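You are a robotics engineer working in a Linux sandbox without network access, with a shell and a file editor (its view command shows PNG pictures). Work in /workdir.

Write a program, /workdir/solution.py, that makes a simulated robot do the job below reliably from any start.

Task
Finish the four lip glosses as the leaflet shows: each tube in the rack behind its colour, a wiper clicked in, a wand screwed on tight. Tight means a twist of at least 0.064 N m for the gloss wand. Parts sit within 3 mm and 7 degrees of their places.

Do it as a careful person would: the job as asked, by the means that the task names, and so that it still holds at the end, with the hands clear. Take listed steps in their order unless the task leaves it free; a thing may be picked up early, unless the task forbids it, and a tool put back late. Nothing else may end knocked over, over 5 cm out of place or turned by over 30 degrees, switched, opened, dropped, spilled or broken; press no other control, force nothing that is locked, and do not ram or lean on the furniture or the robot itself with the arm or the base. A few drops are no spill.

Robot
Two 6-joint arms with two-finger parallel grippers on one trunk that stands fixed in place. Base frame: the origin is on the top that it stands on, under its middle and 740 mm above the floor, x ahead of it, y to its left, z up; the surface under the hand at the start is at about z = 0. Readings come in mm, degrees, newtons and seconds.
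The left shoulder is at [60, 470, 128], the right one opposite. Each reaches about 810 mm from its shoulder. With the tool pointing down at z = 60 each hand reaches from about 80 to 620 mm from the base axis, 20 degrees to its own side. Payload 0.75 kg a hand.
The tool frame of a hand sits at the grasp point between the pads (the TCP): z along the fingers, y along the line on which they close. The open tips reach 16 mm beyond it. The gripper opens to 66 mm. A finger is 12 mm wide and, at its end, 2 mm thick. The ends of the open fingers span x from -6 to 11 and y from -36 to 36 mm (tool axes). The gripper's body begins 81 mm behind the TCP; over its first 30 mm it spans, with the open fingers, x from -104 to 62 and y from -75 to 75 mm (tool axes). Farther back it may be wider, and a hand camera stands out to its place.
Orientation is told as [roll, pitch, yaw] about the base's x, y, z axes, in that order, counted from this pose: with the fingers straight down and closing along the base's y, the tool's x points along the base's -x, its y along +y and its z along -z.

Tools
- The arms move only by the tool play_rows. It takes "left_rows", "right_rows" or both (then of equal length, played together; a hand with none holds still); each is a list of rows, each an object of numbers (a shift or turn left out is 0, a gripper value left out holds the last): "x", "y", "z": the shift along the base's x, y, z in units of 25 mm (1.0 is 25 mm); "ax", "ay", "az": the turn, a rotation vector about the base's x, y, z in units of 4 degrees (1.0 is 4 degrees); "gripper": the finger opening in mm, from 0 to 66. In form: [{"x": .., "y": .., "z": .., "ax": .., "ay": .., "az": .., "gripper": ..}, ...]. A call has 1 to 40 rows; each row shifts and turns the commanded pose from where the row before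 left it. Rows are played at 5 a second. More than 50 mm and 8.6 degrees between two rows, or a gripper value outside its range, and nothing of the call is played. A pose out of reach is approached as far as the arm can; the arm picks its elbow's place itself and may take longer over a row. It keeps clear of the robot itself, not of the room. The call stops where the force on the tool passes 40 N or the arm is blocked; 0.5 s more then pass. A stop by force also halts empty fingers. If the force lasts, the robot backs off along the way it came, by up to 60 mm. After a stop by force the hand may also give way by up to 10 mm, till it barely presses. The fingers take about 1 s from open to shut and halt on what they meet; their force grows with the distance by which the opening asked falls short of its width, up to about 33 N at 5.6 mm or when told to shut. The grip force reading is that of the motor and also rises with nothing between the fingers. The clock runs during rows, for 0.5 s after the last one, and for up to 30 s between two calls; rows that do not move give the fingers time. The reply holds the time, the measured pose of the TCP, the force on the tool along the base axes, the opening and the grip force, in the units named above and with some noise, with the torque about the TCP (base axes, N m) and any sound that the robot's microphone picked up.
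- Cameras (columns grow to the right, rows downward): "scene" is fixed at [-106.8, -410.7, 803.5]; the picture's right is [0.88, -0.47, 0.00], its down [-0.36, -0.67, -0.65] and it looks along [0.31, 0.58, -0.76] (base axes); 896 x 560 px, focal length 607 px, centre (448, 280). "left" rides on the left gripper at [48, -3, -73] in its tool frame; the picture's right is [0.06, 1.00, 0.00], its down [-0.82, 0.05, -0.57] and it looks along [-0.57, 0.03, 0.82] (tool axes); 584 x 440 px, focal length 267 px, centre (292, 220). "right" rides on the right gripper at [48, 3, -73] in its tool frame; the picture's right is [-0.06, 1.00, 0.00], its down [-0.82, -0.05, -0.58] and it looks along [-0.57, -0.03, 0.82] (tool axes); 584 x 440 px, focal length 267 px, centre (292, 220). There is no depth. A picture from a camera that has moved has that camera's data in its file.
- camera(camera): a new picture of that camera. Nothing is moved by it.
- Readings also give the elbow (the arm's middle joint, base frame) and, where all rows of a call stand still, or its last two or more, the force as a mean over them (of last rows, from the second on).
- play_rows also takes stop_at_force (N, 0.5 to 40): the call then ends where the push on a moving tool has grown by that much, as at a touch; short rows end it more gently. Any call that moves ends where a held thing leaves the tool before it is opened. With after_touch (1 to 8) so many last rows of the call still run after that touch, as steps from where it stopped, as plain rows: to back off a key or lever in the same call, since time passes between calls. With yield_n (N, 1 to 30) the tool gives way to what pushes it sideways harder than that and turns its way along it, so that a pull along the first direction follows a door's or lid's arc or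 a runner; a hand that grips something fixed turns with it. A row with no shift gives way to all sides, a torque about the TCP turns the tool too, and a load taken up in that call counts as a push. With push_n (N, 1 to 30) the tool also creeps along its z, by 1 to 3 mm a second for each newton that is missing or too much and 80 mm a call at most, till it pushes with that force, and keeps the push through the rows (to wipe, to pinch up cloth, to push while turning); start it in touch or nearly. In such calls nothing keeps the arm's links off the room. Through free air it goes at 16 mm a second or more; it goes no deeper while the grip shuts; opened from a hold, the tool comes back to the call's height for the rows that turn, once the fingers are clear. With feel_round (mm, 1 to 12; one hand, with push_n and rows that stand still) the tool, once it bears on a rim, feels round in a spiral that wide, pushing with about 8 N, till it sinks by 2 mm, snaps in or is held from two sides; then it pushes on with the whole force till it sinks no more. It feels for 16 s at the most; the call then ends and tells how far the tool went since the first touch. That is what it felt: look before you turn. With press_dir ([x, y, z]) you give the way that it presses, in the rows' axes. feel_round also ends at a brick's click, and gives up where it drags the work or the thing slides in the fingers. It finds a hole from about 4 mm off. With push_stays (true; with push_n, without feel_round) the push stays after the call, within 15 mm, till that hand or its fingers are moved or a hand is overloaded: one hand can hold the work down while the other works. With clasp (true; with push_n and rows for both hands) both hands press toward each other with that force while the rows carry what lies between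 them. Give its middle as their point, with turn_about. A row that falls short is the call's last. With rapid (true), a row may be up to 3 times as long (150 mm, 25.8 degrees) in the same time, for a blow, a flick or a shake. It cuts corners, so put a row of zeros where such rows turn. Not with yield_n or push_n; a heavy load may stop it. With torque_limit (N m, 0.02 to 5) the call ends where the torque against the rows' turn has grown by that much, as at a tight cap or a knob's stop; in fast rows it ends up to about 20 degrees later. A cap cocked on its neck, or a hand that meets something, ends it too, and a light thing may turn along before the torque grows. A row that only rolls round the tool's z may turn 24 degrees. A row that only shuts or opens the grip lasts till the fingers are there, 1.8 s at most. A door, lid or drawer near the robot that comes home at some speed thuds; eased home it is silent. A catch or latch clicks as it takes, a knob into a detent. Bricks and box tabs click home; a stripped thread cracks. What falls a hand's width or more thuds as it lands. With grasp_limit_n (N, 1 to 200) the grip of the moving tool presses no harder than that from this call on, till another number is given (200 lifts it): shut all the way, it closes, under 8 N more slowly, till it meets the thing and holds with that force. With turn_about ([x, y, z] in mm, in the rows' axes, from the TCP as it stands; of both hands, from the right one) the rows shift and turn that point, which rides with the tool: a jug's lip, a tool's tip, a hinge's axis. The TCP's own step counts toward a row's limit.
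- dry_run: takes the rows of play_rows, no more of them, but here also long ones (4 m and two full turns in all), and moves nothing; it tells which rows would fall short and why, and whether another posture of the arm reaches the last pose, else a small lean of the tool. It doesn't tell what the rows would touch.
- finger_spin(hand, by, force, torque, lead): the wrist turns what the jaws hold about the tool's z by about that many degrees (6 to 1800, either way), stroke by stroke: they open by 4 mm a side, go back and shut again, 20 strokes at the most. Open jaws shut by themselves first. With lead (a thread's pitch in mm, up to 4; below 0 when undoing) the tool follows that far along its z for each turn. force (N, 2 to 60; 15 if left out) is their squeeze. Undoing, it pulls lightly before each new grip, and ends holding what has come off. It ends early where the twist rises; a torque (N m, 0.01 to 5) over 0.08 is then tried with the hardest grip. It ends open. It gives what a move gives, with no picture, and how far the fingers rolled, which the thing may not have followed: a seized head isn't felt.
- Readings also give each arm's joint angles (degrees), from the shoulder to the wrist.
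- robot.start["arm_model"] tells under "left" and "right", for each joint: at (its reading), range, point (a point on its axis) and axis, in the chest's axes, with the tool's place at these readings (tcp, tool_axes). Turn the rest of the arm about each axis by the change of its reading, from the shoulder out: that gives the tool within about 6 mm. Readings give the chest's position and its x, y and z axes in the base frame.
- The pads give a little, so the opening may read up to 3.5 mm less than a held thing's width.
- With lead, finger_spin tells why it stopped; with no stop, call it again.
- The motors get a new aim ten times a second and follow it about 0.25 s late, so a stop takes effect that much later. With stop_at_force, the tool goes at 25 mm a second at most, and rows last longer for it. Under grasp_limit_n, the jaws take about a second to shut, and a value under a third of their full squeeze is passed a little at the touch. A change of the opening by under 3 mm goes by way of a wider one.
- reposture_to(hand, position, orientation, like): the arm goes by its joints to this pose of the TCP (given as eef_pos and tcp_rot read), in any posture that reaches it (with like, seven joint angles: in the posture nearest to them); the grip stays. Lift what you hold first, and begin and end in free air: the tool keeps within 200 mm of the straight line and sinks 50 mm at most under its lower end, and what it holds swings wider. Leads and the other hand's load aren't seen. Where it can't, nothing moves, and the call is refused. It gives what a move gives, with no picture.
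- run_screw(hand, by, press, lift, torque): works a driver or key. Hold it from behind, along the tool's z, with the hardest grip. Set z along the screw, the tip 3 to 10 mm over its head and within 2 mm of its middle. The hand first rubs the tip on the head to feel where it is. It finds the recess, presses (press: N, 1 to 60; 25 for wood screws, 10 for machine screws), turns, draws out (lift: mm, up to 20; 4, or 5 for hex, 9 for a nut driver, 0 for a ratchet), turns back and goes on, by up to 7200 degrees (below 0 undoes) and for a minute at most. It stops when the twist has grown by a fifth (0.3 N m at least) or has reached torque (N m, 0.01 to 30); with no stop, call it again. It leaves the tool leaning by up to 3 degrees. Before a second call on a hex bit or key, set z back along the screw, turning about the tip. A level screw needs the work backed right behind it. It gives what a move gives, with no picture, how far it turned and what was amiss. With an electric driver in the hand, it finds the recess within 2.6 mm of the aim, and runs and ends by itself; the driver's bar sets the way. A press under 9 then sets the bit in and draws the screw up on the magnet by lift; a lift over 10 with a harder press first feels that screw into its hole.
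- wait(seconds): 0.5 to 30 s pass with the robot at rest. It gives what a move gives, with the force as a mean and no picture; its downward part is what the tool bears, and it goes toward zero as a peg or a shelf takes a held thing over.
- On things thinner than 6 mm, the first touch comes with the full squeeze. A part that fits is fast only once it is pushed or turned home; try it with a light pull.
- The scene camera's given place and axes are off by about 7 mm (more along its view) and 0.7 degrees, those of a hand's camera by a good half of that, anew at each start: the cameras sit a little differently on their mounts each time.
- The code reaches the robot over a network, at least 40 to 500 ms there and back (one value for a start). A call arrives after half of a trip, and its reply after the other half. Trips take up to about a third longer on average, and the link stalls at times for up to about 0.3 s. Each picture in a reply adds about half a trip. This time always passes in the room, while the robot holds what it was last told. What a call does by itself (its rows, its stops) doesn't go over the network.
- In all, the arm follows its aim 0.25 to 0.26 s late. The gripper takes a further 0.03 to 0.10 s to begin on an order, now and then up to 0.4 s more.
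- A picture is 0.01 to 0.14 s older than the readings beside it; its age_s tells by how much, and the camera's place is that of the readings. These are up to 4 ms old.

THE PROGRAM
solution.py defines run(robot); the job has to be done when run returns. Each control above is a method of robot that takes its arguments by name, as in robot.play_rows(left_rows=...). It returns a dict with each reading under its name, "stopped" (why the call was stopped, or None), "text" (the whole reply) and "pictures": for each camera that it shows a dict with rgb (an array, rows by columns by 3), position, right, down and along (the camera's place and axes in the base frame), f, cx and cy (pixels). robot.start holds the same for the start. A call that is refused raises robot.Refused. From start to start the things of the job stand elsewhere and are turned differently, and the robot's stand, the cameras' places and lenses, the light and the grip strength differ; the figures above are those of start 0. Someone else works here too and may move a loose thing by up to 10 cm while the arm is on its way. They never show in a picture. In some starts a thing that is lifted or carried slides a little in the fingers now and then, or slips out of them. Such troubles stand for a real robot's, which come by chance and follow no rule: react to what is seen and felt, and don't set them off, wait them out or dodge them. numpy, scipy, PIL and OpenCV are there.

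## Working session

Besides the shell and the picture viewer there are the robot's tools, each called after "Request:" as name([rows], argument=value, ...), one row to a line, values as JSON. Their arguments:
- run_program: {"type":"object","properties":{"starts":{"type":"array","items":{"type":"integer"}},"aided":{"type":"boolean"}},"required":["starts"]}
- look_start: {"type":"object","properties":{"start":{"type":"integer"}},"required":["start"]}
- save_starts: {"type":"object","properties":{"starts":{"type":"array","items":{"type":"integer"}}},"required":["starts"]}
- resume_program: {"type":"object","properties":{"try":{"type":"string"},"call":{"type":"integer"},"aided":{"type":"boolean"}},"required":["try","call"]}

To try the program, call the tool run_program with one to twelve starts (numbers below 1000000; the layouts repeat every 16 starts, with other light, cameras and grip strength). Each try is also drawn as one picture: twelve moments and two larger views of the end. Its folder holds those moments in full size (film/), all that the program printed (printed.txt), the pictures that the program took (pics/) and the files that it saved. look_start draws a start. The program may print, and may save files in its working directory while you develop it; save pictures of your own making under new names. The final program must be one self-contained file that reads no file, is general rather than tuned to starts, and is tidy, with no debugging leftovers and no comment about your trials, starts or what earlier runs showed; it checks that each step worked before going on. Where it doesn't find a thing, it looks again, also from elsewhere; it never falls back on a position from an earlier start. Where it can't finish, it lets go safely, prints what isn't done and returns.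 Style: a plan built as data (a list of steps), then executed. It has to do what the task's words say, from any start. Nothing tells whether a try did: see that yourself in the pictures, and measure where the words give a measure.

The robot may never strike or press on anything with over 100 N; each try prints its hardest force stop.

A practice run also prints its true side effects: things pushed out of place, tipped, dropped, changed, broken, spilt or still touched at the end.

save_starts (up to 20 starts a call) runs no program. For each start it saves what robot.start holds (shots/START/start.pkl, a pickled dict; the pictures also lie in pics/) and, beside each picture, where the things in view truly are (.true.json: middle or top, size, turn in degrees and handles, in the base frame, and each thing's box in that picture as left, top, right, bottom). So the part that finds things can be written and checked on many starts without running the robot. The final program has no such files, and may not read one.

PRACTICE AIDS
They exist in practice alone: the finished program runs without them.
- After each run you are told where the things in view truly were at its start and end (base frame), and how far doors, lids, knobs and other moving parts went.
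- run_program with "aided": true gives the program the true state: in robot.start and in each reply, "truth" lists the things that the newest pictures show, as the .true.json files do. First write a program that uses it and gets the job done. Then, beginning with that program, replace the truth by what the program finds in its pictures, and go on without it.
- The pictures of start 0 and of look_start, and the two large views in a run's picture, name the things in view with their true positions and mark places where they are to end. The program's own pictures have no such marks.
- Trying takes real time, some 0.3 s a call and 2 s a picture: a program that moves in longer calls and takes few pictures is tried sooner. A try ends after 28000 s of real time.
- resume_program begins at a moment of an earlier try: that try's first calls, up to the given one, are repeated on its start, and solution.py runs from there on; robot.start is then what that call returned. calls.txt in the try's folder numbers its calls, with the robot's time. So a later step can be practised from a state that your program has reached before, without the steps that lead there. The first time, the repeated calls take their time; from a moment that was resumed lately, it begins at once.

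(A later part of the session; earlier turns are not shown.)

Request:
run_program(starts=[0], aided=true)

```text
start 0: the program ran to its end; ended at 7 s after 5 calls; force stops 0; side effects: none; picture: runs/003_start0/film.png
truly, at the start (base frame, mm): filling rack middle [306.0, 134.0, 14.0], turned -59.0 degrees; pink gloss tube middle [331.0, 364.0, 35.0], turned -86.0 degrees; orange gloss tube middle [324.0, 471.0, 35.0], turned -86.0 degrees; red gloss tube middle [335.0, 310.0, 35.0], turned -86.0 degrees; purple gloss tube middle [327.0, 417.0, 35.0], turned -86.0 degrees; white wiper middle [224.0, 465.0, 21.0], turned 94.0 degrees; gloss wand middle [270.0, -27.0, 39.0], turned 114.0 degrees; white wiper middle [228.0, 411.0, 21.0], turned 94.0 degrees; gloss wand middle [278.0, -120.0, 52.0], turned 93.0 degrees; white wiper middle [231.0, 357.0, 21.0], turned 94.0 degrees; gloss wand middle [281.0, -174.0, 52.0], turned 93.0 degrees; white wiper middle [235.0, 303.0, 21.0], turned 94.0 degrees; gloss wand middle [269.0, -258.0, 18.0], turned -99.0 degrees; wand tray middle [299.0, -146.0, 28.0], turned -87.0 degrees; tube tray middle [284.0, 388.0, 11.0], turned -86.0 degrees; gloss leaflet middle [547.0, 160.0, 133.0], turned -91.0 degrees
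truly, at the end (base frame, mm): filling rack middle [306.0, 134.0, 14.0], turned -59.0 degrees; pink gloss tube middle [331.0, 364.0, 35.0], turned -86.0 degrees; orange gloss tube middle [324.0, 471.0, 35.0], turned -86.0 degrees; red gloss tube middle [335.0, 310.0, 35.0], turned -86.0 degrees; purple gloss tube middle [327.0, 417.0, 35.0], turned -86.0 degrees; white wiper middle [224.0, 465.0, 21.0], turned 94.0 degrees; gloss wand middle [270.0, -27.0, 39.0], turned 114.0 degrees; white wiper middle [228.0, 411.0, 21.0], turned 94.0 degrees; gloss wand middle [278.0, -120.0, 52.0], turned 93.0 degrees; white wiper middle [231.0, 357.0, 21.0], turned 94.0 degrees; gloss wand middle [281.0, -174.0, 52.0], turned 93.0 degrees; white wiper middle [235.0, 303.0, 21.0], turned 94.0 degrees; gloss wand middle [269.0, -258.0, 18.0], turned -99.0 degrees; wand tray middle [299.0, -146.0, 28.0], turned -87.0 degrees; tube tray middle [284.0, 388.0, 11.0], turned -86.0 degrees; gloss leaflet middle [547.0, 160.0, 133.0], turned -91.0 degrees
.2, 127.9]
chest axes: [[1.0, 0.0, 0.0], [0.0, 1.0, 0.0], [0.0, 0.0, 1.0]] dict_keys([])
0.44275450706481934 dict_keys(['stopped', 'text', 'every row is in reach', 'truth', 'pictures']) every row is in reach
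1.3232195377349854 dict_keys(['stopped', 'text', 'taken', 'truth', 'pictures']) taken
{'name': 'filling rack', 'centre': [306.0, 134.0, 14.0], 'size': [208.0, 62.0, 27.0], 'yaw': -59.0, 'tilt': 0, 'foot_top_z': [0.0, 27.0]}
{'name': 'pink gloss tube', 'centre': [331.0, 364.0, 35.0], 'size': [22.0, 22.0, 59.0], 'yaw': -86.0, 'tilt': 0, 'foot_top_z': [5.0, 64.0]}
{'name': 'orange gloss tube', 'centre': [324.0, 471.0, 35.0], 'size': [22.0, 22.0, 59.0], 'yaw': -86.0, 'tilt': 0, 'foot_top_z': [5.0, 64.0]}
{'name': 'red gloss tube', 'centre': [335.0, 310.0, 35.0], 'size': [22.0, 22.0, 59.0], 'yaw': -86.0, 'tilt': 0, 'foot_top_z': [5.0, 64.0]}
{'name': 'purple gloss tube', 'centre': [327.0, 417.0, 35.0], 'size': [22.0, 22.0, 59.0], 'yaw': -86.0, 'tilt': 0, 'foot_top_z': [5.0, 64.0]}
{'name': 'white wiper', 'centre': [224.0, 465.0, 21.0], 'size': [14.0, 14.0, 12.0], 'yaw': 94.0, 'tilt': 0, 'foot_top_z': [15.0, 27.0]}
{'name': 'gloss wand', 'centre': [270.0, -27.0, 39.0], 'size': [23.0, 23.0, 78.0], 'yaw': 114.0, 'tilt': 3, 'foot_top_z': [-1.0, 79.0]}
{'name': 'white wiper', 'centre': [228.0, 411.0, 21.0], 'size': [14.0, 14.0, 12.0], 'yaw': 94.0, 'tilt': 0, 'foot_top_z': [15.0, 27.0]}
{'name': 'gloss wand', 'centre': [278.0, -120.0, 52.0], 'size': [23.0, 23.0, 78.0], 'yaw': 93.0, 'tilt': 0, 'foot_top_z': [13.0, 91.0]}
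{'name': 'white wiper', 'centre': [231.0, 357.0, 21.0], 'size': [14.0, 14.0, 12.0], 'yaw': 94.0, 'tilt': 0, 'foot_top_z': [15.0, 27.0]}
{'name': 'gloss wand', 'centre': [281.0, -174.0, 52.0], 'size': [23.0, 23.0, 78.0], 'yaw': 93.0, 'tilt': 0, 'foot_top_z': [13.0, 91.0]}
{'name': 'white wiper', 'centre': [235.0, 303.0, 21.0], 'size': [14.0, 14.0, 12.0], 'yaw': 94.0, 'tilt': 0, 'foot_top_z': [15.0, 27.0]}
{'name': 'gloss wand', 'centre': [269.0, -258.0, 18.0], 'size': [23.0, 23.0, 78.0], 'yaw': -99.0, 'tilt': 92, 'foot_top_z': [0.0, 35.0]}
{'name': 'wand tray', 'centre': [299.0, -146.0, 28.0], 'size': [240.0, 240.0, 55.0], 'yaw': -87.0, 'tilt': 0, 'foot_top_z': [0.0, 55.0]}
{'name': 'tube tray', 'centre': [284.0, 388.0, 11.0], 'size': [240.0, 240.0, 22.0], 'yaw': -86.0, 'tilt': 0, 'foot_top_z': [0.0, 22.0]}
{'name': 'gloss leaflet', 'centre': [547.0, 160.0, 133.0], 'size': [420.0, 193.0, 265.0], 'yaw': -91.0, 'tilt': 0, 'foot_top_z': [0.0, 265.0]}
```

```bash
cd /workdir; ls -R runs/003_start0; cat runs/003_start0/calls.txt; cut -c1-400 runs/003_start0/printed.txt | grep -v "^{'name'"
```

```text
runs/003_start0:
calls.txt
film
film.png
pics
printed.txt
solution.py

runs/003_start0/film:
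00_0s.png
01_0s.png
02_0s.png
03_4s.png
04_4s.png
05_4s.png
06_4s.png
07_4s.png
08_4s.png
09_7s.png
10_7s.png
11_7s.png

runs/003_start0/pics:
000_left.json
000_left.png
000_right.json
000_right.png
000_scene.json
000_scene.png
002_scene.json
002_scene.png
005_right.json
005_right.png
1 3.7 s wait
2 4.1 s camera
3 6.0 s play_rows
4 6.3 s dry_run
5 6.7 s camera
/workdir/runs/003_start0 ['.link', 'solution.py', 'printed.txt', 'pics'] 3.13.15 (main, Aug  5 2026, 12:25:43) [GCC 15.3.0] True
['Refused', 'start']
dict_keys(['stopped', 'text', 'time_s', 'left_eef_pos', 'left_tcp_rot', 'left_contact_force', 'left_ft_torque', 'left_width', 'left_finger_force', 'left_joint angles', 'left_elbow', 'right_eef_pos', 'right_tcp_rot', 'right_contact_force', 'right_ft_torque', 'right_width', 'right_finger_force', 'right_joint angles', 'right_elbow', 'chest position', 'chest axes', 'truth', 'pictures', 'arm_model'])
2.1146132946014404 dict_keys(['stopped', 'text', 'time_s', 'left_eef_pos', 'left_tcp_rot', 'left_contact_force', 'left_mean force', 'left_ft_torque', 'left_width', 'left_finger_force', 'left_joint angles', 'left_elbow', 'right_eef_pos', 'right_tcp_rot', 'right_contact_force', 'right_mean force', 'right_ft_torque', 'right_width', 'right_finger_force', 'right_joint angles', 'right_elbow', 'chest pos
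left_eef_pos: [360.8, 382.5, 297.4]
left_tcp_rot: [0.3, 1.2, -0.1]
left_contact_force: [-1.4, 0.9, 0.0]
left_mean force: [-0.19, -0.55, 0.18]
left_ft_torque: [0.07, -0.02, 0.1]
left_width: 66.2
left_finger_force: 0.0
left_joint angles: [16.2, -6.6, 0.0, 84.3, 0.0, 103.6, 16.1]
left_elbow: [85.9, 463.0, 432.1]
right_eef_pos: [349.4, -35.5, 214.5]
right_tcp_rot: [-1.1, 0.8, 0.6]
right_contact_force: [3.2, 6.3, 3.8]
right_mean force: [4.25, 6.49, 3.53]
right_ft_torque: [-0.08, 0.02, -0.01]
right_width: 65.7
right_finger_force: 0.1
right_joint angles: [56.3, 41.9, 0.0, 28.0, 0.1, 111.4, 55.6]
right_elbow: [194.6, -264.1, 312.8]
chest position: [-0.2, 0.2, 127.9]
chest axes: [[1.0, 0.0, 0.0], [0.0, 1.0, 0.0], [0.0, 0.0, 1.0]]
1.9089274406433105 dict_keys(['stopped', 'text', 'taken', 'truth', 'pictures']) taken
1.8107125759124756 dict_keys(['stopped', 'text', 'time_s', 'left_eef_pos', 'left_tcp_rot', 'left_contact_force', 'left_ft_torque', 'left_width', 'left_finger_force', 'left_joint angles', 'left_elbow', 'right_eef_pos', 'right_tcp_rot', 'right_contact_force', 'right_ft_torque', 'right_width', 'right_finger_force', 'right_joint angles', 'right_elbow', "right joints allow a turn about the tool's z of"
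left_eef_pos: [360.8, 382.4, 297.4]
left_tcp_rot: [0.3, 1.2, -0.1]
left_contact_force: [0.4, 0.7, 0.8]
left_ft_torque: [0.0, -0.02, 0.03]
left_width: 66.2
left_finger_force: 0.1
left_joint angles: [16.2, -6.6, 0.0, 84.3, 0.1, 103.6, 16.1]
left_elbow: [85.9, 463.0, 432.1]
right_eef_pos: [252.3, -135.0, 216.4]
right_tcp_rot: [-1.2, 0.8, 0.6]
right_contact_force: [5.7, 7.6, 2.5]
right_ft_torque: [-0.09, 0.01, 0.12]
right_width: 65.7
right_finger_force: 0.2
right_joint angles: [60.1, 6.2, 0.0, 84.5, 0.1, 90.8, 59.4]
right_elbow: [102.3, -389.2, 419.3]
right joints allow a turn about the tool's z of: [110.0, -230.0]
chest position: [-0.2, 0.2, 127.9]
chest axes: [[1.0, 0.0, 0.0], [0.0, 1.0, 0.0], [0.0, 0.0, 1.0]] dict_keys([])
0.44275450706481934 dict_keys(['stopped', 'text', 'every row is in reach', 'truth', 'pictures']) every row is in reach
1.3232195377349854 dict_keys(['stopped', 'text', 'taken', 'truth', 'pictures']) taken
```

View /workdir/runs/003_start0/film.png

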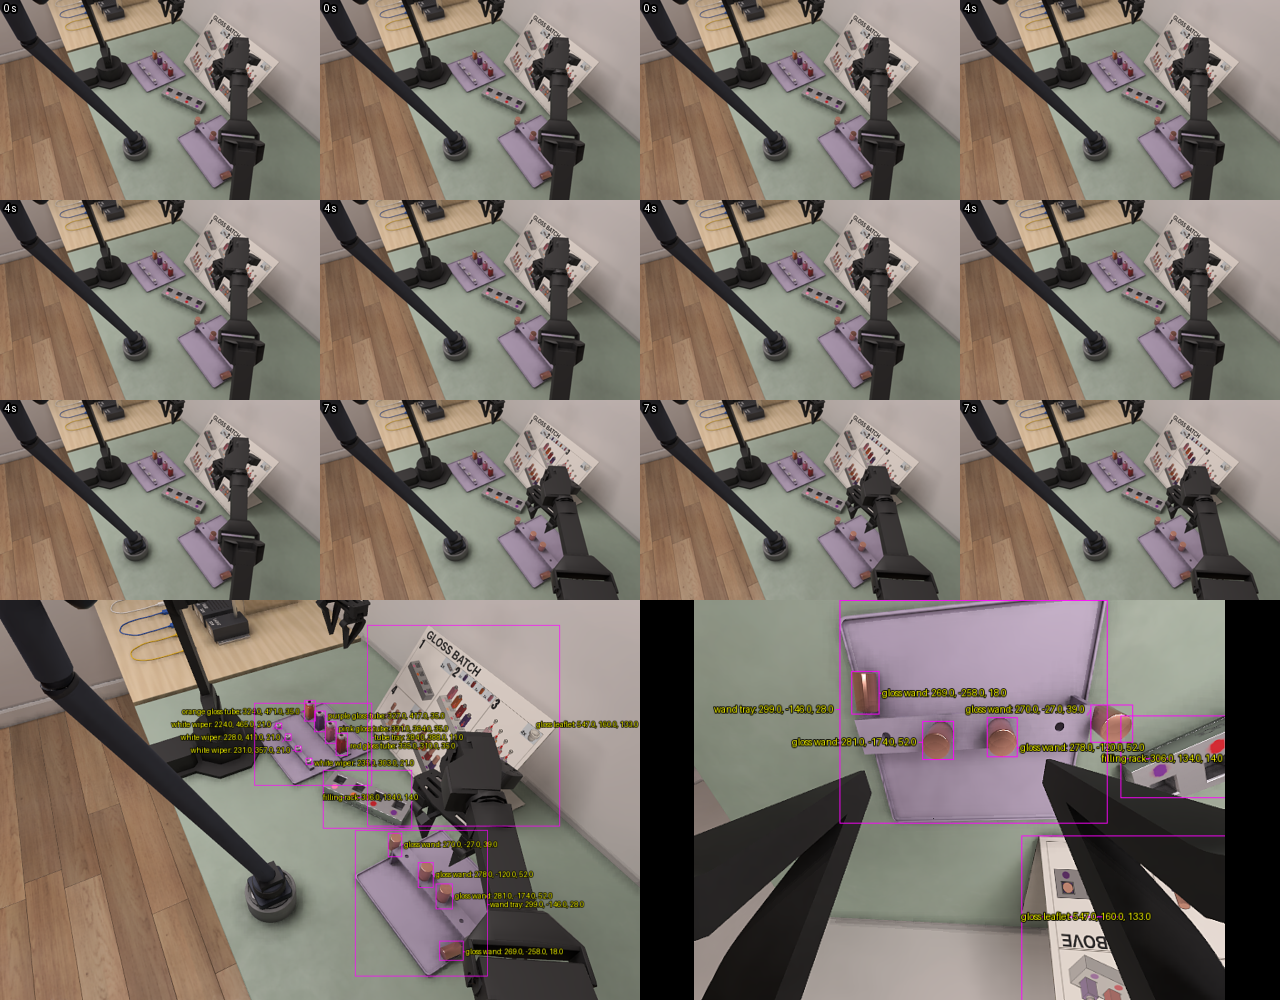

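```bash
mkdir -p /workdir/dev; cd /workdir; cat > dev/lib0.py <<'EOF'
import numpy as np, pickle, time
from scipy.spatial.transform import Rotation as Rot
R0=np.diag([-1.,1,-1])
def rpy(r,p,y): return Rot.from_euler('xyz',[r,p,y],degrees=True).as_matrix()@R0
def rv(v): return Rot.from_rotvec(np.radians(v)).as_matrix()
def log(R): return np.degrees(Rot.from_matrix(R).as_rotvec())
class Bot:
    def __init__(s,robot):
        s.r=robot; s.last=robot.start; s.shots=[]; s.cmd={}
        for h in('left','right'): s.cmd[h]=s.pose(h)
        s.t0=time.time()
    def pose(s,h): return np.array(s.last[h+'_eef_pos'],float), rpy(*s.last[h+'_tcp_rot'])
    def rows(s,dp,dr,step=40,ang=7.5,grip=None,n=1):
        n=max(n,int(np.ceil(np.linalg.norm(dp)/step)),int(np.ceil(np.linalg.norm(dr)/ang)))
        row=dict(zip(('x','y','z','ax','ay','az'),map(float,list(dp/25/n)+list(dr/4/n))))
        if grip is not None: row['gripper']=grip
        return [dict(row) for _ in range(n)]
    def play(s,h,rows,**k):
        for i in range(0,len(rows),40):
            r=s.r.play_rows(**{h+'_rows':rows[i:i+40]},**k); s.last=r
            if r['stopped']: print('STOP',r['stopped']); break
        return r
    def go(s,h,p,R=None,grip=None,step=40,n=1,**k):
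        p0,Rc=s.cmd[h]
        if R is None: R=Rc
        p=np.array(p,float)
        r=s.play(h,s.rows(p-p0,log(R@Rc.T),step=step,grip=grip,n=n),**k)
        s.cmd[h]=(p,R)
        q,Q=s.pose(h)
        print('%6.1f'%r['time_s'],h,'go',p.round(1),'err',(q-p).round(1),log(Q@R.T).round(1),'F',r[h+'_contact_force'],'w',r[h+'_width'],r[h+'_finger_force'],'J',r[h+'_joint angles'])
        return r
    def grip(s,h,w,n=1,**k):
        r=s.play(h,[{'gripper':w}]*n,**k); print('grip',w,'->',r[h+'_width'],r[h+'_finger_force']); return r
    def shot(s,c,tag=''):
        r=s.r.camera(camera=c)
        d=dict(r['pictures'][c]); d.update(cam=c,tag=tag,truth=r.get('truth'),read={k:v for k,v in s.last.items() if k not in('pictures','truth','text')},cmd=dict(s.cmd))
        s.shots.append(d); return d
    def save(s):
        pickle.dump(dict(shots=s.shots,model=s.r.start.get('arm_model')),open('shots.pkl','wb')); print('real',time.time()-s.t0)
EOF
cat > solution.py <<'EOF'
import sys; sys.path.insert(0,'/workdir/dev')
from lib0 import *
def run(robot):
    b=Bot(robot)
    try:
        b.go('right',[250,-260,230],rpy(0,0,0))
        L='left'
        b.go(L,[270,390,230],rpy(0,0,0)); b.shot(L,'tray high')
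        b.go(L,[260,390,200],rpy(0,30,0)); b.shot(L,'tray high down')
        b.go(L,[330,364,130],rpy(0,0,0)); b.shot(L,'pink 130')
        b.go(L,[330,364,95],rpy(0,0,0)); b.shot(L,'pink 95')
        b.go(L,[330,364,70],rpy(0,0,0)); b.shot(L,'pink 70')
        b.go(L,[330,364,130],rpy(0,0,0))
        b.go(L,[275,390,50],rpy(0,-25,0)); b.shot(L,'tubes side')
        b.go(L,[231,357,100],rpy(0,0,0)); b.shot(L,'wiper 100')
        b.go(L,[231,357,55],rpy(0,0,0)); b.shot(L,'wiper 55')
        b.go(L,[231,357,150],rpy(0,0,0))
        b.go(L,[306,134,180],rpy(0,0,31)); b.shot(L,'rack 180')
        b.go(L,[306,134,120],rpy(0,0,31)); b.shot(L,'rack 120')
        b.go(L,[306,134,70],rpy(0,0,31)); b.shot(L,'rack 70')
        b.go(L,[300,130,100],rpy(0,30,31)); b.shot(L,'rack down')
        b.grip(L,0); b.shot(L,'closed')
        b.grip(L,22); b.shot(L,'22')
        b.grip(L,44); b.shot(L,'44')
        b.grip(L,66)
        b.go(L,[330,160,200],rpy(0,-25,0)); b.shot(L,'leaflet')
        b.go(L,[270,350,250],rpy(0,0,0))
        R='right'
        b.go(R,[260,-150,220],rpy(0,25,0)); b.shot(R,'wands high')
        b.go(R,[278,-120,140],rpy(0,0,0)); b.shot(R,'wand 140')
        b.go(R,[278,-120,110],rpy(0,0,0)); b.shot(R,'wand 110')
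        b.go(R,[230,-60,150],rpy(0,0,0))
        b.go(R,[225,-50,60],rpy(0,-25,0)); b.shot(R,'stray side')
        b.go(R,[200,-230,70],rpy(0,-25,0)); b.shot(R,'stray lying')
        b.go(R,[200,-230,200],rpy(0,0,0))
    finally: b.save()
EOF
```

```text
(no output)
```

Request:
run_program(starts=[0], aided=true)

```text
start 0: the program ran to its end; ended at 56 s after 49 calls; force stops 0; side effects: none; picture: runs/004_start0/film.png
truly, at the start (base frame, mm): filling rack middle [306.0, 134.0, 14.0], turned -59.0 degrees; pink gloss tube middle [331.0, 364.0, 35.0], turned -86.0 degrees; orange gloss tube middle [324.0, 471.0, 35.0], turned -86.0 degrees; red gloss tube middle [335.0, 310.0, 35.0], turned -86.0 degrees; purple gloss tube middle [327.0, 417.0, 35.0], turned -86.0 degrees; white wiper middle [224.0, 465.0, 21.0], turned 94.0 degrees; gloss wand middle [270.0, -27.0, 39.0], turned 114.0 degrees; white wiper middle [228.0, 411.0, 21.0], turned 94.0 degrees; gloss wand middle [278.0, -120.0, 52.0], turned 93.0 degrees; white wiper middle [231.0, 357.0, 21.0], turned 94.0 degrees; gloss wand middle [281.0, -174.0, 52.0], turned 93.0 degrees; white wiper middle [235.0, 303.0, 21.0], turned 94.0 degrees; gloss wand middle [269.0, -258.0, 18.0], turned -99.0 degrees; wand tray middle [299.0, -146.0, 28.0], turned -87.0 degrees; tube tray middle [284.0, 388.0, 11.0], turned -86.0 degrees; gloss leaflet middle [547.0, 160.0, 133.0], turned -91.0 degrees
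truly, at the end (base frame, mm): filling rack middle [255.0, 104.0, 14.0], turned -65.0 degrees; pink gloss tube middle [331.0, 364.0, 35.0], turned -86.0 degrees; orange gloss tube middle [324.0, 471.0, 35.0], turned -86.0 degrees; red gloss tube middle [335.0, 310.0, 35.0], turned -86.0 degrees; purple gloss tube middle [327.0, 417.0, 35.0], turned -86.0 degrees; white wiper middle [224.0, 465.0, 21.0], turned 94.0 degrees; gloss wand middle [270.0, -27.0, 39.0], turned 114.0 degrees; white wiper middle [228.0, 411.0, 21.0], turned 94.0 degrees; gloss wand middle [278.0, -120.0, 52.0], turned 93.0 degrees; white wiper middle [231.0, 357.0, 21.0], turned 94.0 degrees; gloss wand middle [281.0, -174.0, 52.0], turned 93.0 degrees; white wiper middle [235.0, 303.0, 21.0], turned 94.0 degrees; gloss wand middle [269.0, -258.0, 18.0], turned -99.0 degrees; wand tray middle [299.0, -146.0, 28.0], turned -87.0 degrees; tube tray middle [284.0, 388.0, 11.0], turned -86.0 degrees; gloss leaflet middle [547.0, 160.0, 133.0], turned -91.0 degrees
 0.2] w 66.2 0.1 J [31.4, -26.6, 0.0, 155.5, -24.8, 32.2, 50.5]
  16.7 left go [231. 357. 100.] err [-3.8  5.   0. ] [ 0.2 -0.6  0.3] F [-3.3, 3.5, -1.8] w 66.2 0.0 J [33.3, -25.4, 0.0, 140.0, -0.5, 65.1, 33.8]
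  18.5 left go [231. 357.  55.] err [-0.8  1.7  5.9] [-0.3 -1.   0.2] F [1.2, -0.9, 3.3] w 66.2 0.0 J [33.5, -20.1, 0.0, 144.5, -0.4, 54.7, 33.8]
  20.5 left go [231. 357. 150.] err [-3.9  4.  -3. ] [0.5 0.1 0.1] F [-1.0, 0.4, -3.4] w 66.2 0.0 J [33.5, -28.3, 0.0, 132.5, -0.4, 76.2, 33.6]
  22.6 left go [306. 134. 180.] err [-0.7  4.6 -2. ] [ 1.2 -0.1  0. ] F [-4.7, 7.2, -1.8] w 66.2 0.1 J [53.8, 11.3, 0.0, 84.9, -0.7, 84.7, 84.9]
  24.4 left go [306. 134. 120.] err [0.7 2.1 3.6] [ 0.6 -0.4  0.1] F [1.2, -0.7, 2.5] w 66.2 0.0 J [53.9, 13.4, 0.0, 92.6, -0.7, 74.3, 85.2]
  26.1 left go [306. 134.  70.] err [0.6 2.3 3. ] [ 0.7 -0.5  0.2] F [2.0, -0.3, 2.8] w 66.2 0.0 J [54.0, 16.7, 0.0, 98.0, -0.9, 65.6, 85.4]
  28.3 left go [300. 130. 100.] err [-3.7  3.8 -2.7] [ 1.8 -0.6  0.1] F [-5.9, 4.8, -1.0] w 66.2 0.0 J [42.1, 19.6, 0.0, 93.7, 27.6, 78.3, 65.0]
grip 0 -> 0.1 25.0
grip 22 -> 21.7 0.0
grip 44 -> 43.8 0.1
grip 66 -> 65.7 0.1
  40.1 left go [330. 160. 200.] err [ 0.4 -0.7 -5.6] [0.9 0.3 0.2] F [5.0, -6.9, 1.9] w 65.7 0.1 J [59.2, 1.9, 0.0, 97.6, -23.1, 69.6, 65.2]
  42.7 left go [270. 350. 250.] err [ 0.9 -1.7  0.8] [ 0.4 -0.5 -0.1] F [4.5, -2.8, 2.6] w 65.7 0.1 J [30.5, -21.9, 0.0, 107.7, -0.6, 94.0, 30.3]
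  44.3 right go [ 260. -150.  220.] err [ 1.3 -5.4  5.1] [ 0.3 -0.7 -1. ] F [-4.8, -7.2, -3.6] w 65.7 0.1 J [47.8, 12.2, 0.0, 78.1, 18.9, 105.3, 51.2]
  46.5 right go [ 278. -120.  140.] err [-0.5 -1.5  1.1] [-0.1  0.5  0.3] F [5.7, 8.3, 1.3] w 65.7 0.1 J [57.8, 11.9, 0.0, 91.3, 0.4, 77.2, 57.4]
  48.2 right go [ 278. -120.  110.] err [-0.1 -2.9 10.1] [ 0.9 -0.5 -0.3] F [0.5, 0.0, 3.0] w 65.7 0.0 J [57.8, 11.9, 0.0, 95.5, 0.1, 71.7, 58.0]
  50.1 right go [230. -60. 150.] err [-1.3 -6.2  4. ] [ 0.2 -0.3 -0.1] F [-3.8, -8.0, -2.0] w 65.7 0.0 J [67.4, 16.1, 0.0, 82.8, -0.1, 80.9, 67.5]
  51.8 right go [225. -50.  60.] err [-0.1 -3.2  9.7] [ 0.7 -0.1  0.1] F [1.3, 1.0, 2.6] w 65.7 0.1 J [79.0, 19.6, 0.0, 98.2, -28.6, 59.7, 93.1]
  54.1 right go [ 200. -230.   70.] err [-1.9  0.1  6.7] [ 0.5 -0.3  0.4] F [0.0, 6.8, -1.8] w 65.7 0.1 J [77.5, -11.0, 0.0, 137.0, -31.7, 52.1, 96.6]
  56.3 right go [ 200. -230.  200.] err [-2.6 -4.4  5.5] [ 0.4 -0.7 -0.1] F [-3.2, -4.2, -2.9] w 65.7 0.1 J [60.0, -16.6, 0.0, 111.8, -0.4, 84.0, 60.1]
real 72.93742108345032
```

```bash
cd /workdir; head -12 runs/004_start0/printed.txt; cat > dev/sheet.py <<'EOF'
import pickle,sys,cv2,numpy as np
def sheet(ims,out,cols=3,scale=1):
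    H=max(i.shape[0] for i in ims);W=max(i.shape[1] for i in ims)
    ims=[np.pad(i,((0,H-i.shape[0]),(0,W-i.shape[1]),(0,0))) for i in ims]
    while len(ims)%cols: ims.append(np.zeros_like(ims[0]))
    m=np.vstack([np.hstack(ims[i:i+cols]) for i in range(0,len(ims),cols)])
    if scale!=1: m=cv2.resize(m,None,fx=scale,fy=scale,interpolation=cv2.INTER_AREA if scale<1 else cv2.INTER_CUBIC)
    cv2.imwrite(out,m[:,:,::-1])
def lab(im,t):
    im=np.ascontiguousarray(im).copy(); cv2.putText(im,t,(4,im.shape[0]-8),0,.55,(255,255,0),1,cv2.LINE_AA); return im
if __name__=='__main__':
    S=pickle.load(open(sys.argv[1]+'/shots.pkl','rb'))['shots']
    idx=eval(sys.argv[2])
    sheet([lab(S[i]['rgb'],f"{i} {S[i]['tag']}") for i in idx],'/tmp/s.png',int(sys.argv[3]) if len(sys.argv)>3 else 3)
EOF
python3 dev/sheet.py runs/004_start0 "range(9)"; cp /tmp/s.png /tmp/s1.png;  python3 dev/sheet.py runs/004_start0 "[9,10,11,12,13,15,16,18,19]"; python3 -c "
import pickle
for s in pickle.load(open('runs/004_start0/shots.pkl','rb'))['shots']: print(s['tag'],[t['centre'] for t in s['truth'] if 'rack' in t['name']])"
```

```text
   2.2 right go [ 250. -260.  230.] err [0.5 2.7 6.7] [ 0.6 -0.1 -0.1] F [3.7, 5.8, 3.0] w 65.7 0.0 J [47.9, -14.2, 0.0, 103.7, 0.3, 90.1, 48.0]
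   3.6 left go [270. 390. 230.] err [1.2 1.4 2.8] [0.1 0.2 0.1] F [4.8, -0.3, 2.8] w 66.2 0.0 J [20.4, -25.2, 0.0, 113.7, 0.0, 91.7, 20.5]
   5.8 left go [260. 390. 200.] err [-3.5  1.2  0.8] [ 0.3 -0.3 -0.1] F [-6.3, 0.9, -3.9] w 66.2 0.1 J [15.1, -9.0, 0.0, 110.4, 7.5, 107.4, 15.4]
   7.9 left go [330. 364. 130.] err [-1.1  1.8  0.8] [-0.1  0.4 -0.2] F [6.9, -1.7, 0.9] w 66.2 0.1 J [21.0, -9.7, 0.0, 119.8, 0.3, 70.3, 20.7]
   9.5 left go [330. 364.  95.] err [0.1 1.5 5.1] [-0.3 -0.5 -0.2] F [1.0, 0.2, 3.4] w 66.2 0.1 J [21.0, -7.6, 0.0, 124.1, 0.1, 63.0, 20.7]
  11.1 left go [330. 364.  70.] err [0.4 1.1 4.3] [-0.3 -0.5 -0.2] F [0.8, 0.2, 3.6] w 66.2 0.0 J [21.1, -5.1, 0.0, 126.9, 0.2, 57.6, 20.7]
  12.8 left go [330. 364. 130.] err [-3.9  3.  -6.4] [ 0.2  0.9 -0.2] F [-0.2, 1.3, -3.5] w 66.2 0.0 J [21.1, -9.4, 0.0, 121.0, 0.1, 69.4, 20.8]
  14.5 left go [275. 390.  50.] err [-1.3  1.8  3.2] [0.2 0.1 0.3] F [5.0, -0.8, 0.2] w 66.2 0.1 J [31.4, -26.6, 0.0, 155.5, -24.8, 32.2, 50.5]
  16.7 left go [231. 357. 100.] err [-3.8  5.   0. ] [ 0.2 -0.6  0.3] F [-3.3, 3.5, -1.8] w 66.2 0.0 J [33.3, -25.4, 0.0, 140.0, -0.5, 65.1, 33.8]
  18.5 left go [231. 357.  55.] err [-0.8  1.7  5.9] [-0.3 -1.   0.2] F [1.2, -0.9, 3.3] w 66.2 0.0 J [33.5, -20.1, 0.0, 144.5, -0.4, 54.7, 33.8]
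  20.5 left go [231. 357. 150.] err [-3.9  4.  -3. ] [0.5 0.1 0.1] F [-1.0, 0.4, -3.4] w 66.2 0.0 J [33.5, -28.3, 0.0, 132.5, -0.4, 76.2, 33.6]
  22.6 left go [306. 134. 180.] err [-0.7  4.6 -2. ] [ 1.2 -0.1  0. ] F [-4.7, 7.2, -1.8] w 66.2 0.1 J [53.8, 11.3, 0.0, 84.9, -0.7, 84.7, 84.9]
tray high [[306.0, 134.0, 14.0]]
tray high down [[306.0, 134.0, 14.0]]
pink 130 [[306.0, 134.0, 14.0]]
pink 95 [[306.0, 134.0, 14.0]]
pink 70 [[306.0, 134.0, 14.0]]
tubes side [[306.0, 134.0, 14.0]]
wiper 100 [[306.0, 134.0, 14.0]]
wiper 55 [[306.0, 134.0, 14.0]]
rack 180 [[306.0, 134.0, 14.0]]
rack 120 [[306.0, 134.0, 14.0]]
rack 70 [[255.0, 104.0, 14.0]]
rack down [[255.0, 104.0, 14.0]]
closed [[255.0, 104.0, 14.0]]
22 [[255.0, 104.0, 14.0]]
44 [[255.0, 104.0, 14.0]]
leaflet [[255.0, 104.0, 14.0]]
wands high [[255.0, 104.0, 14.0]]
wand 140 [[255.0, 104.0, 14.0]]
wand 110 [[255.0, 104.0, 14.0]]
stray side [[255.0, 104.0, 14.0]]
stray lying [[255.0, 104.0, 14.0]]
```

View /tmp/s1.png

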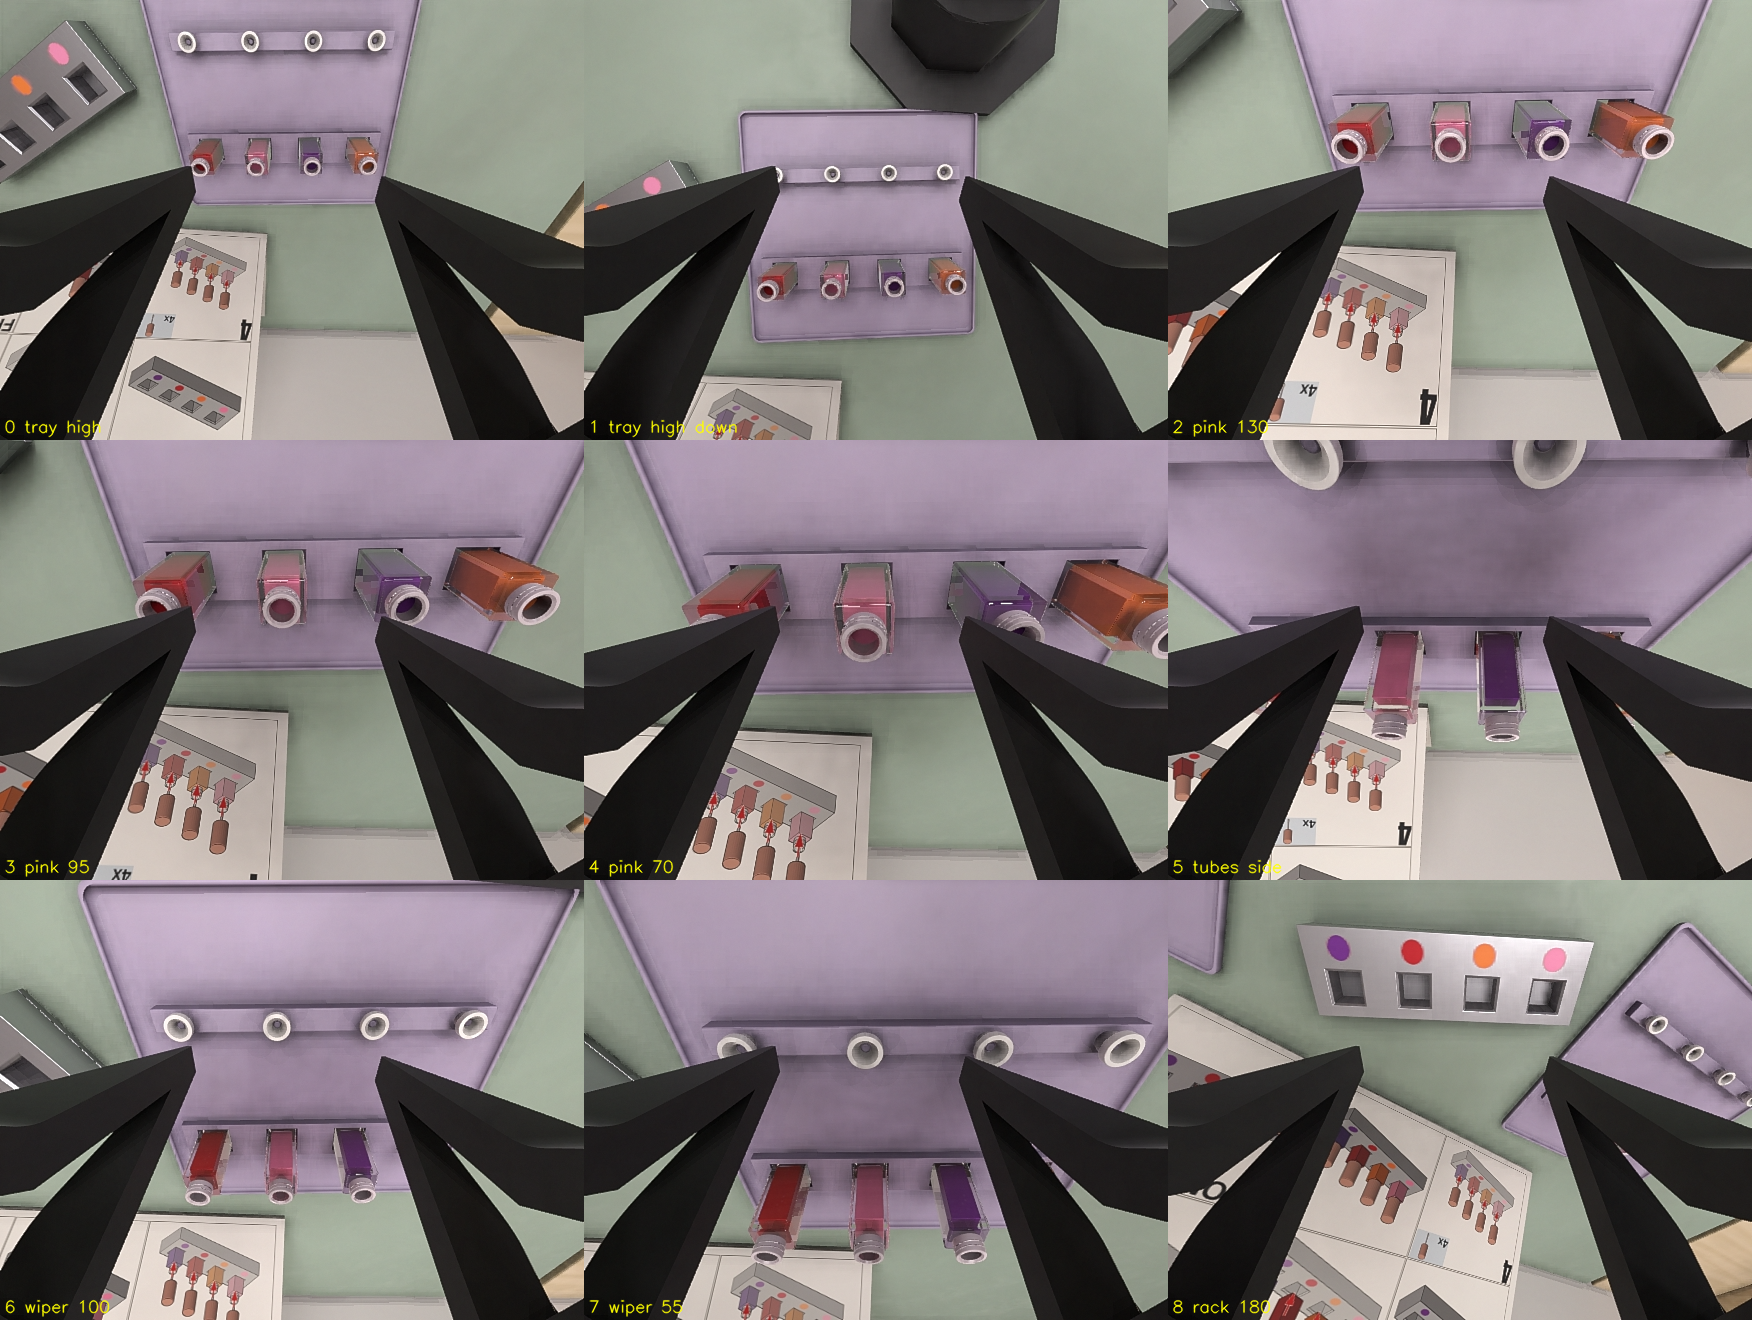

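View /tmp/s.png

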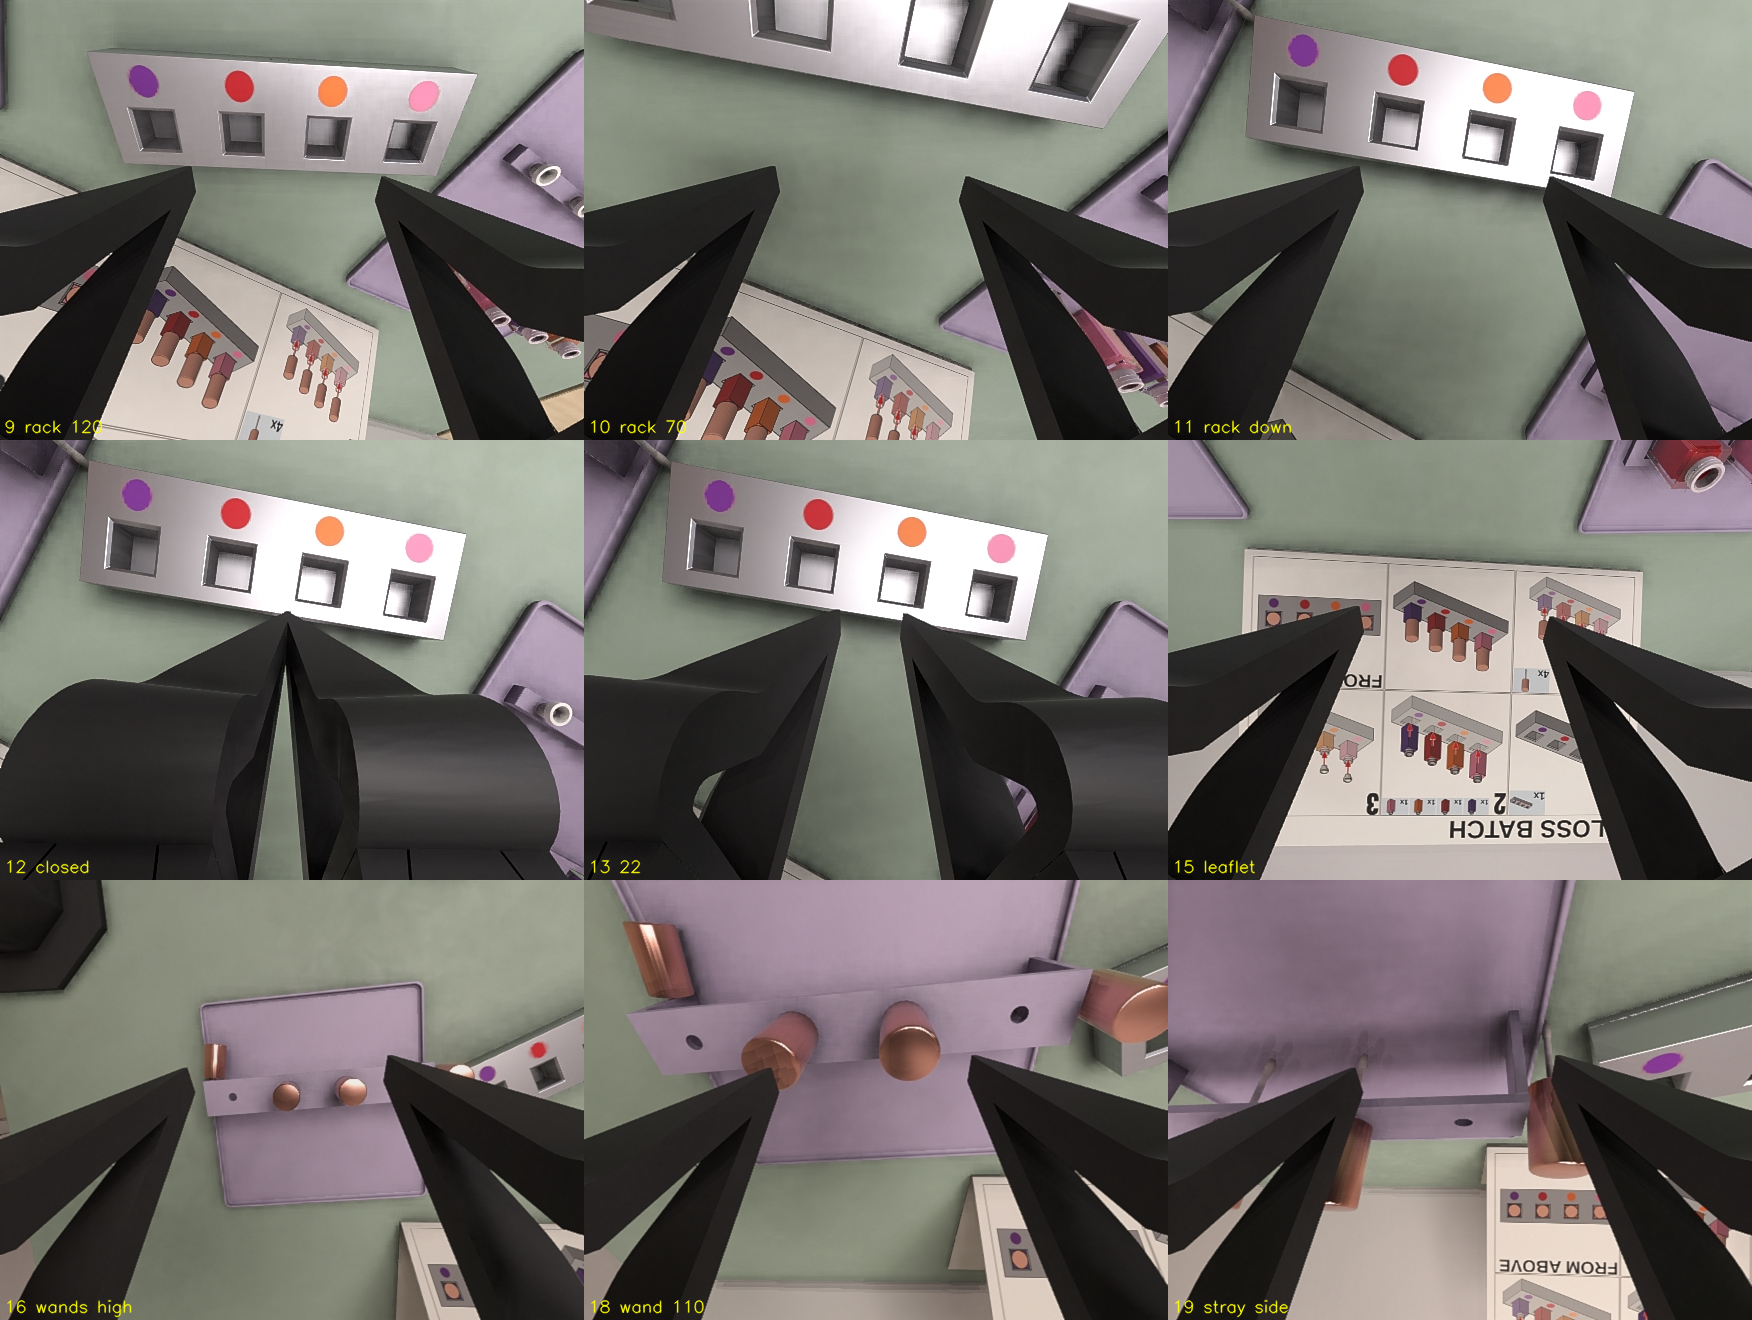

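```bash
cd /workdir; cat > dev/crop.py <<'EOF'
import pickle,sys,cv2,numpy as np
from sheet import sheet,lab
def crop(im,x,y,w,h,k):
    c=cv2.resize(im[max(y,0):y+h,max(x,0):x+w],None,fx=k,fy=k,interpolation=cv2.INTER_CUBIC)
    return c
if __name__=='__main__':
    S=pickle.load(open(sys.argv[1]+'/shots.pkl','rb'))['shots']
    L=eval(sys.argv[2])
    sheet([lab(crop(S[i]['rgb'],x,y,w,h,k),f"{i} {S[i]['tag']} @{x},{y} x{k}") for i,x,y,w,h,k in L],'/tmp/s.png',int(sys.argv[3]) if len(sys.argv)>3 else 3)
EOF
python3 dev/crop.py runs/004_start0 "[(4,220,110,120,120,4),(5,180,185,120,120,4),(5,80,0,120,120,4),(7,470,110,114,114,4),(10,300,0,120,120,4),(9,190,60,120,120,4),(18,260,100,120,120,4),(19,300,120,160,160,3),(20,0,0,584,440,1)]"
```

```text
(no output)
```

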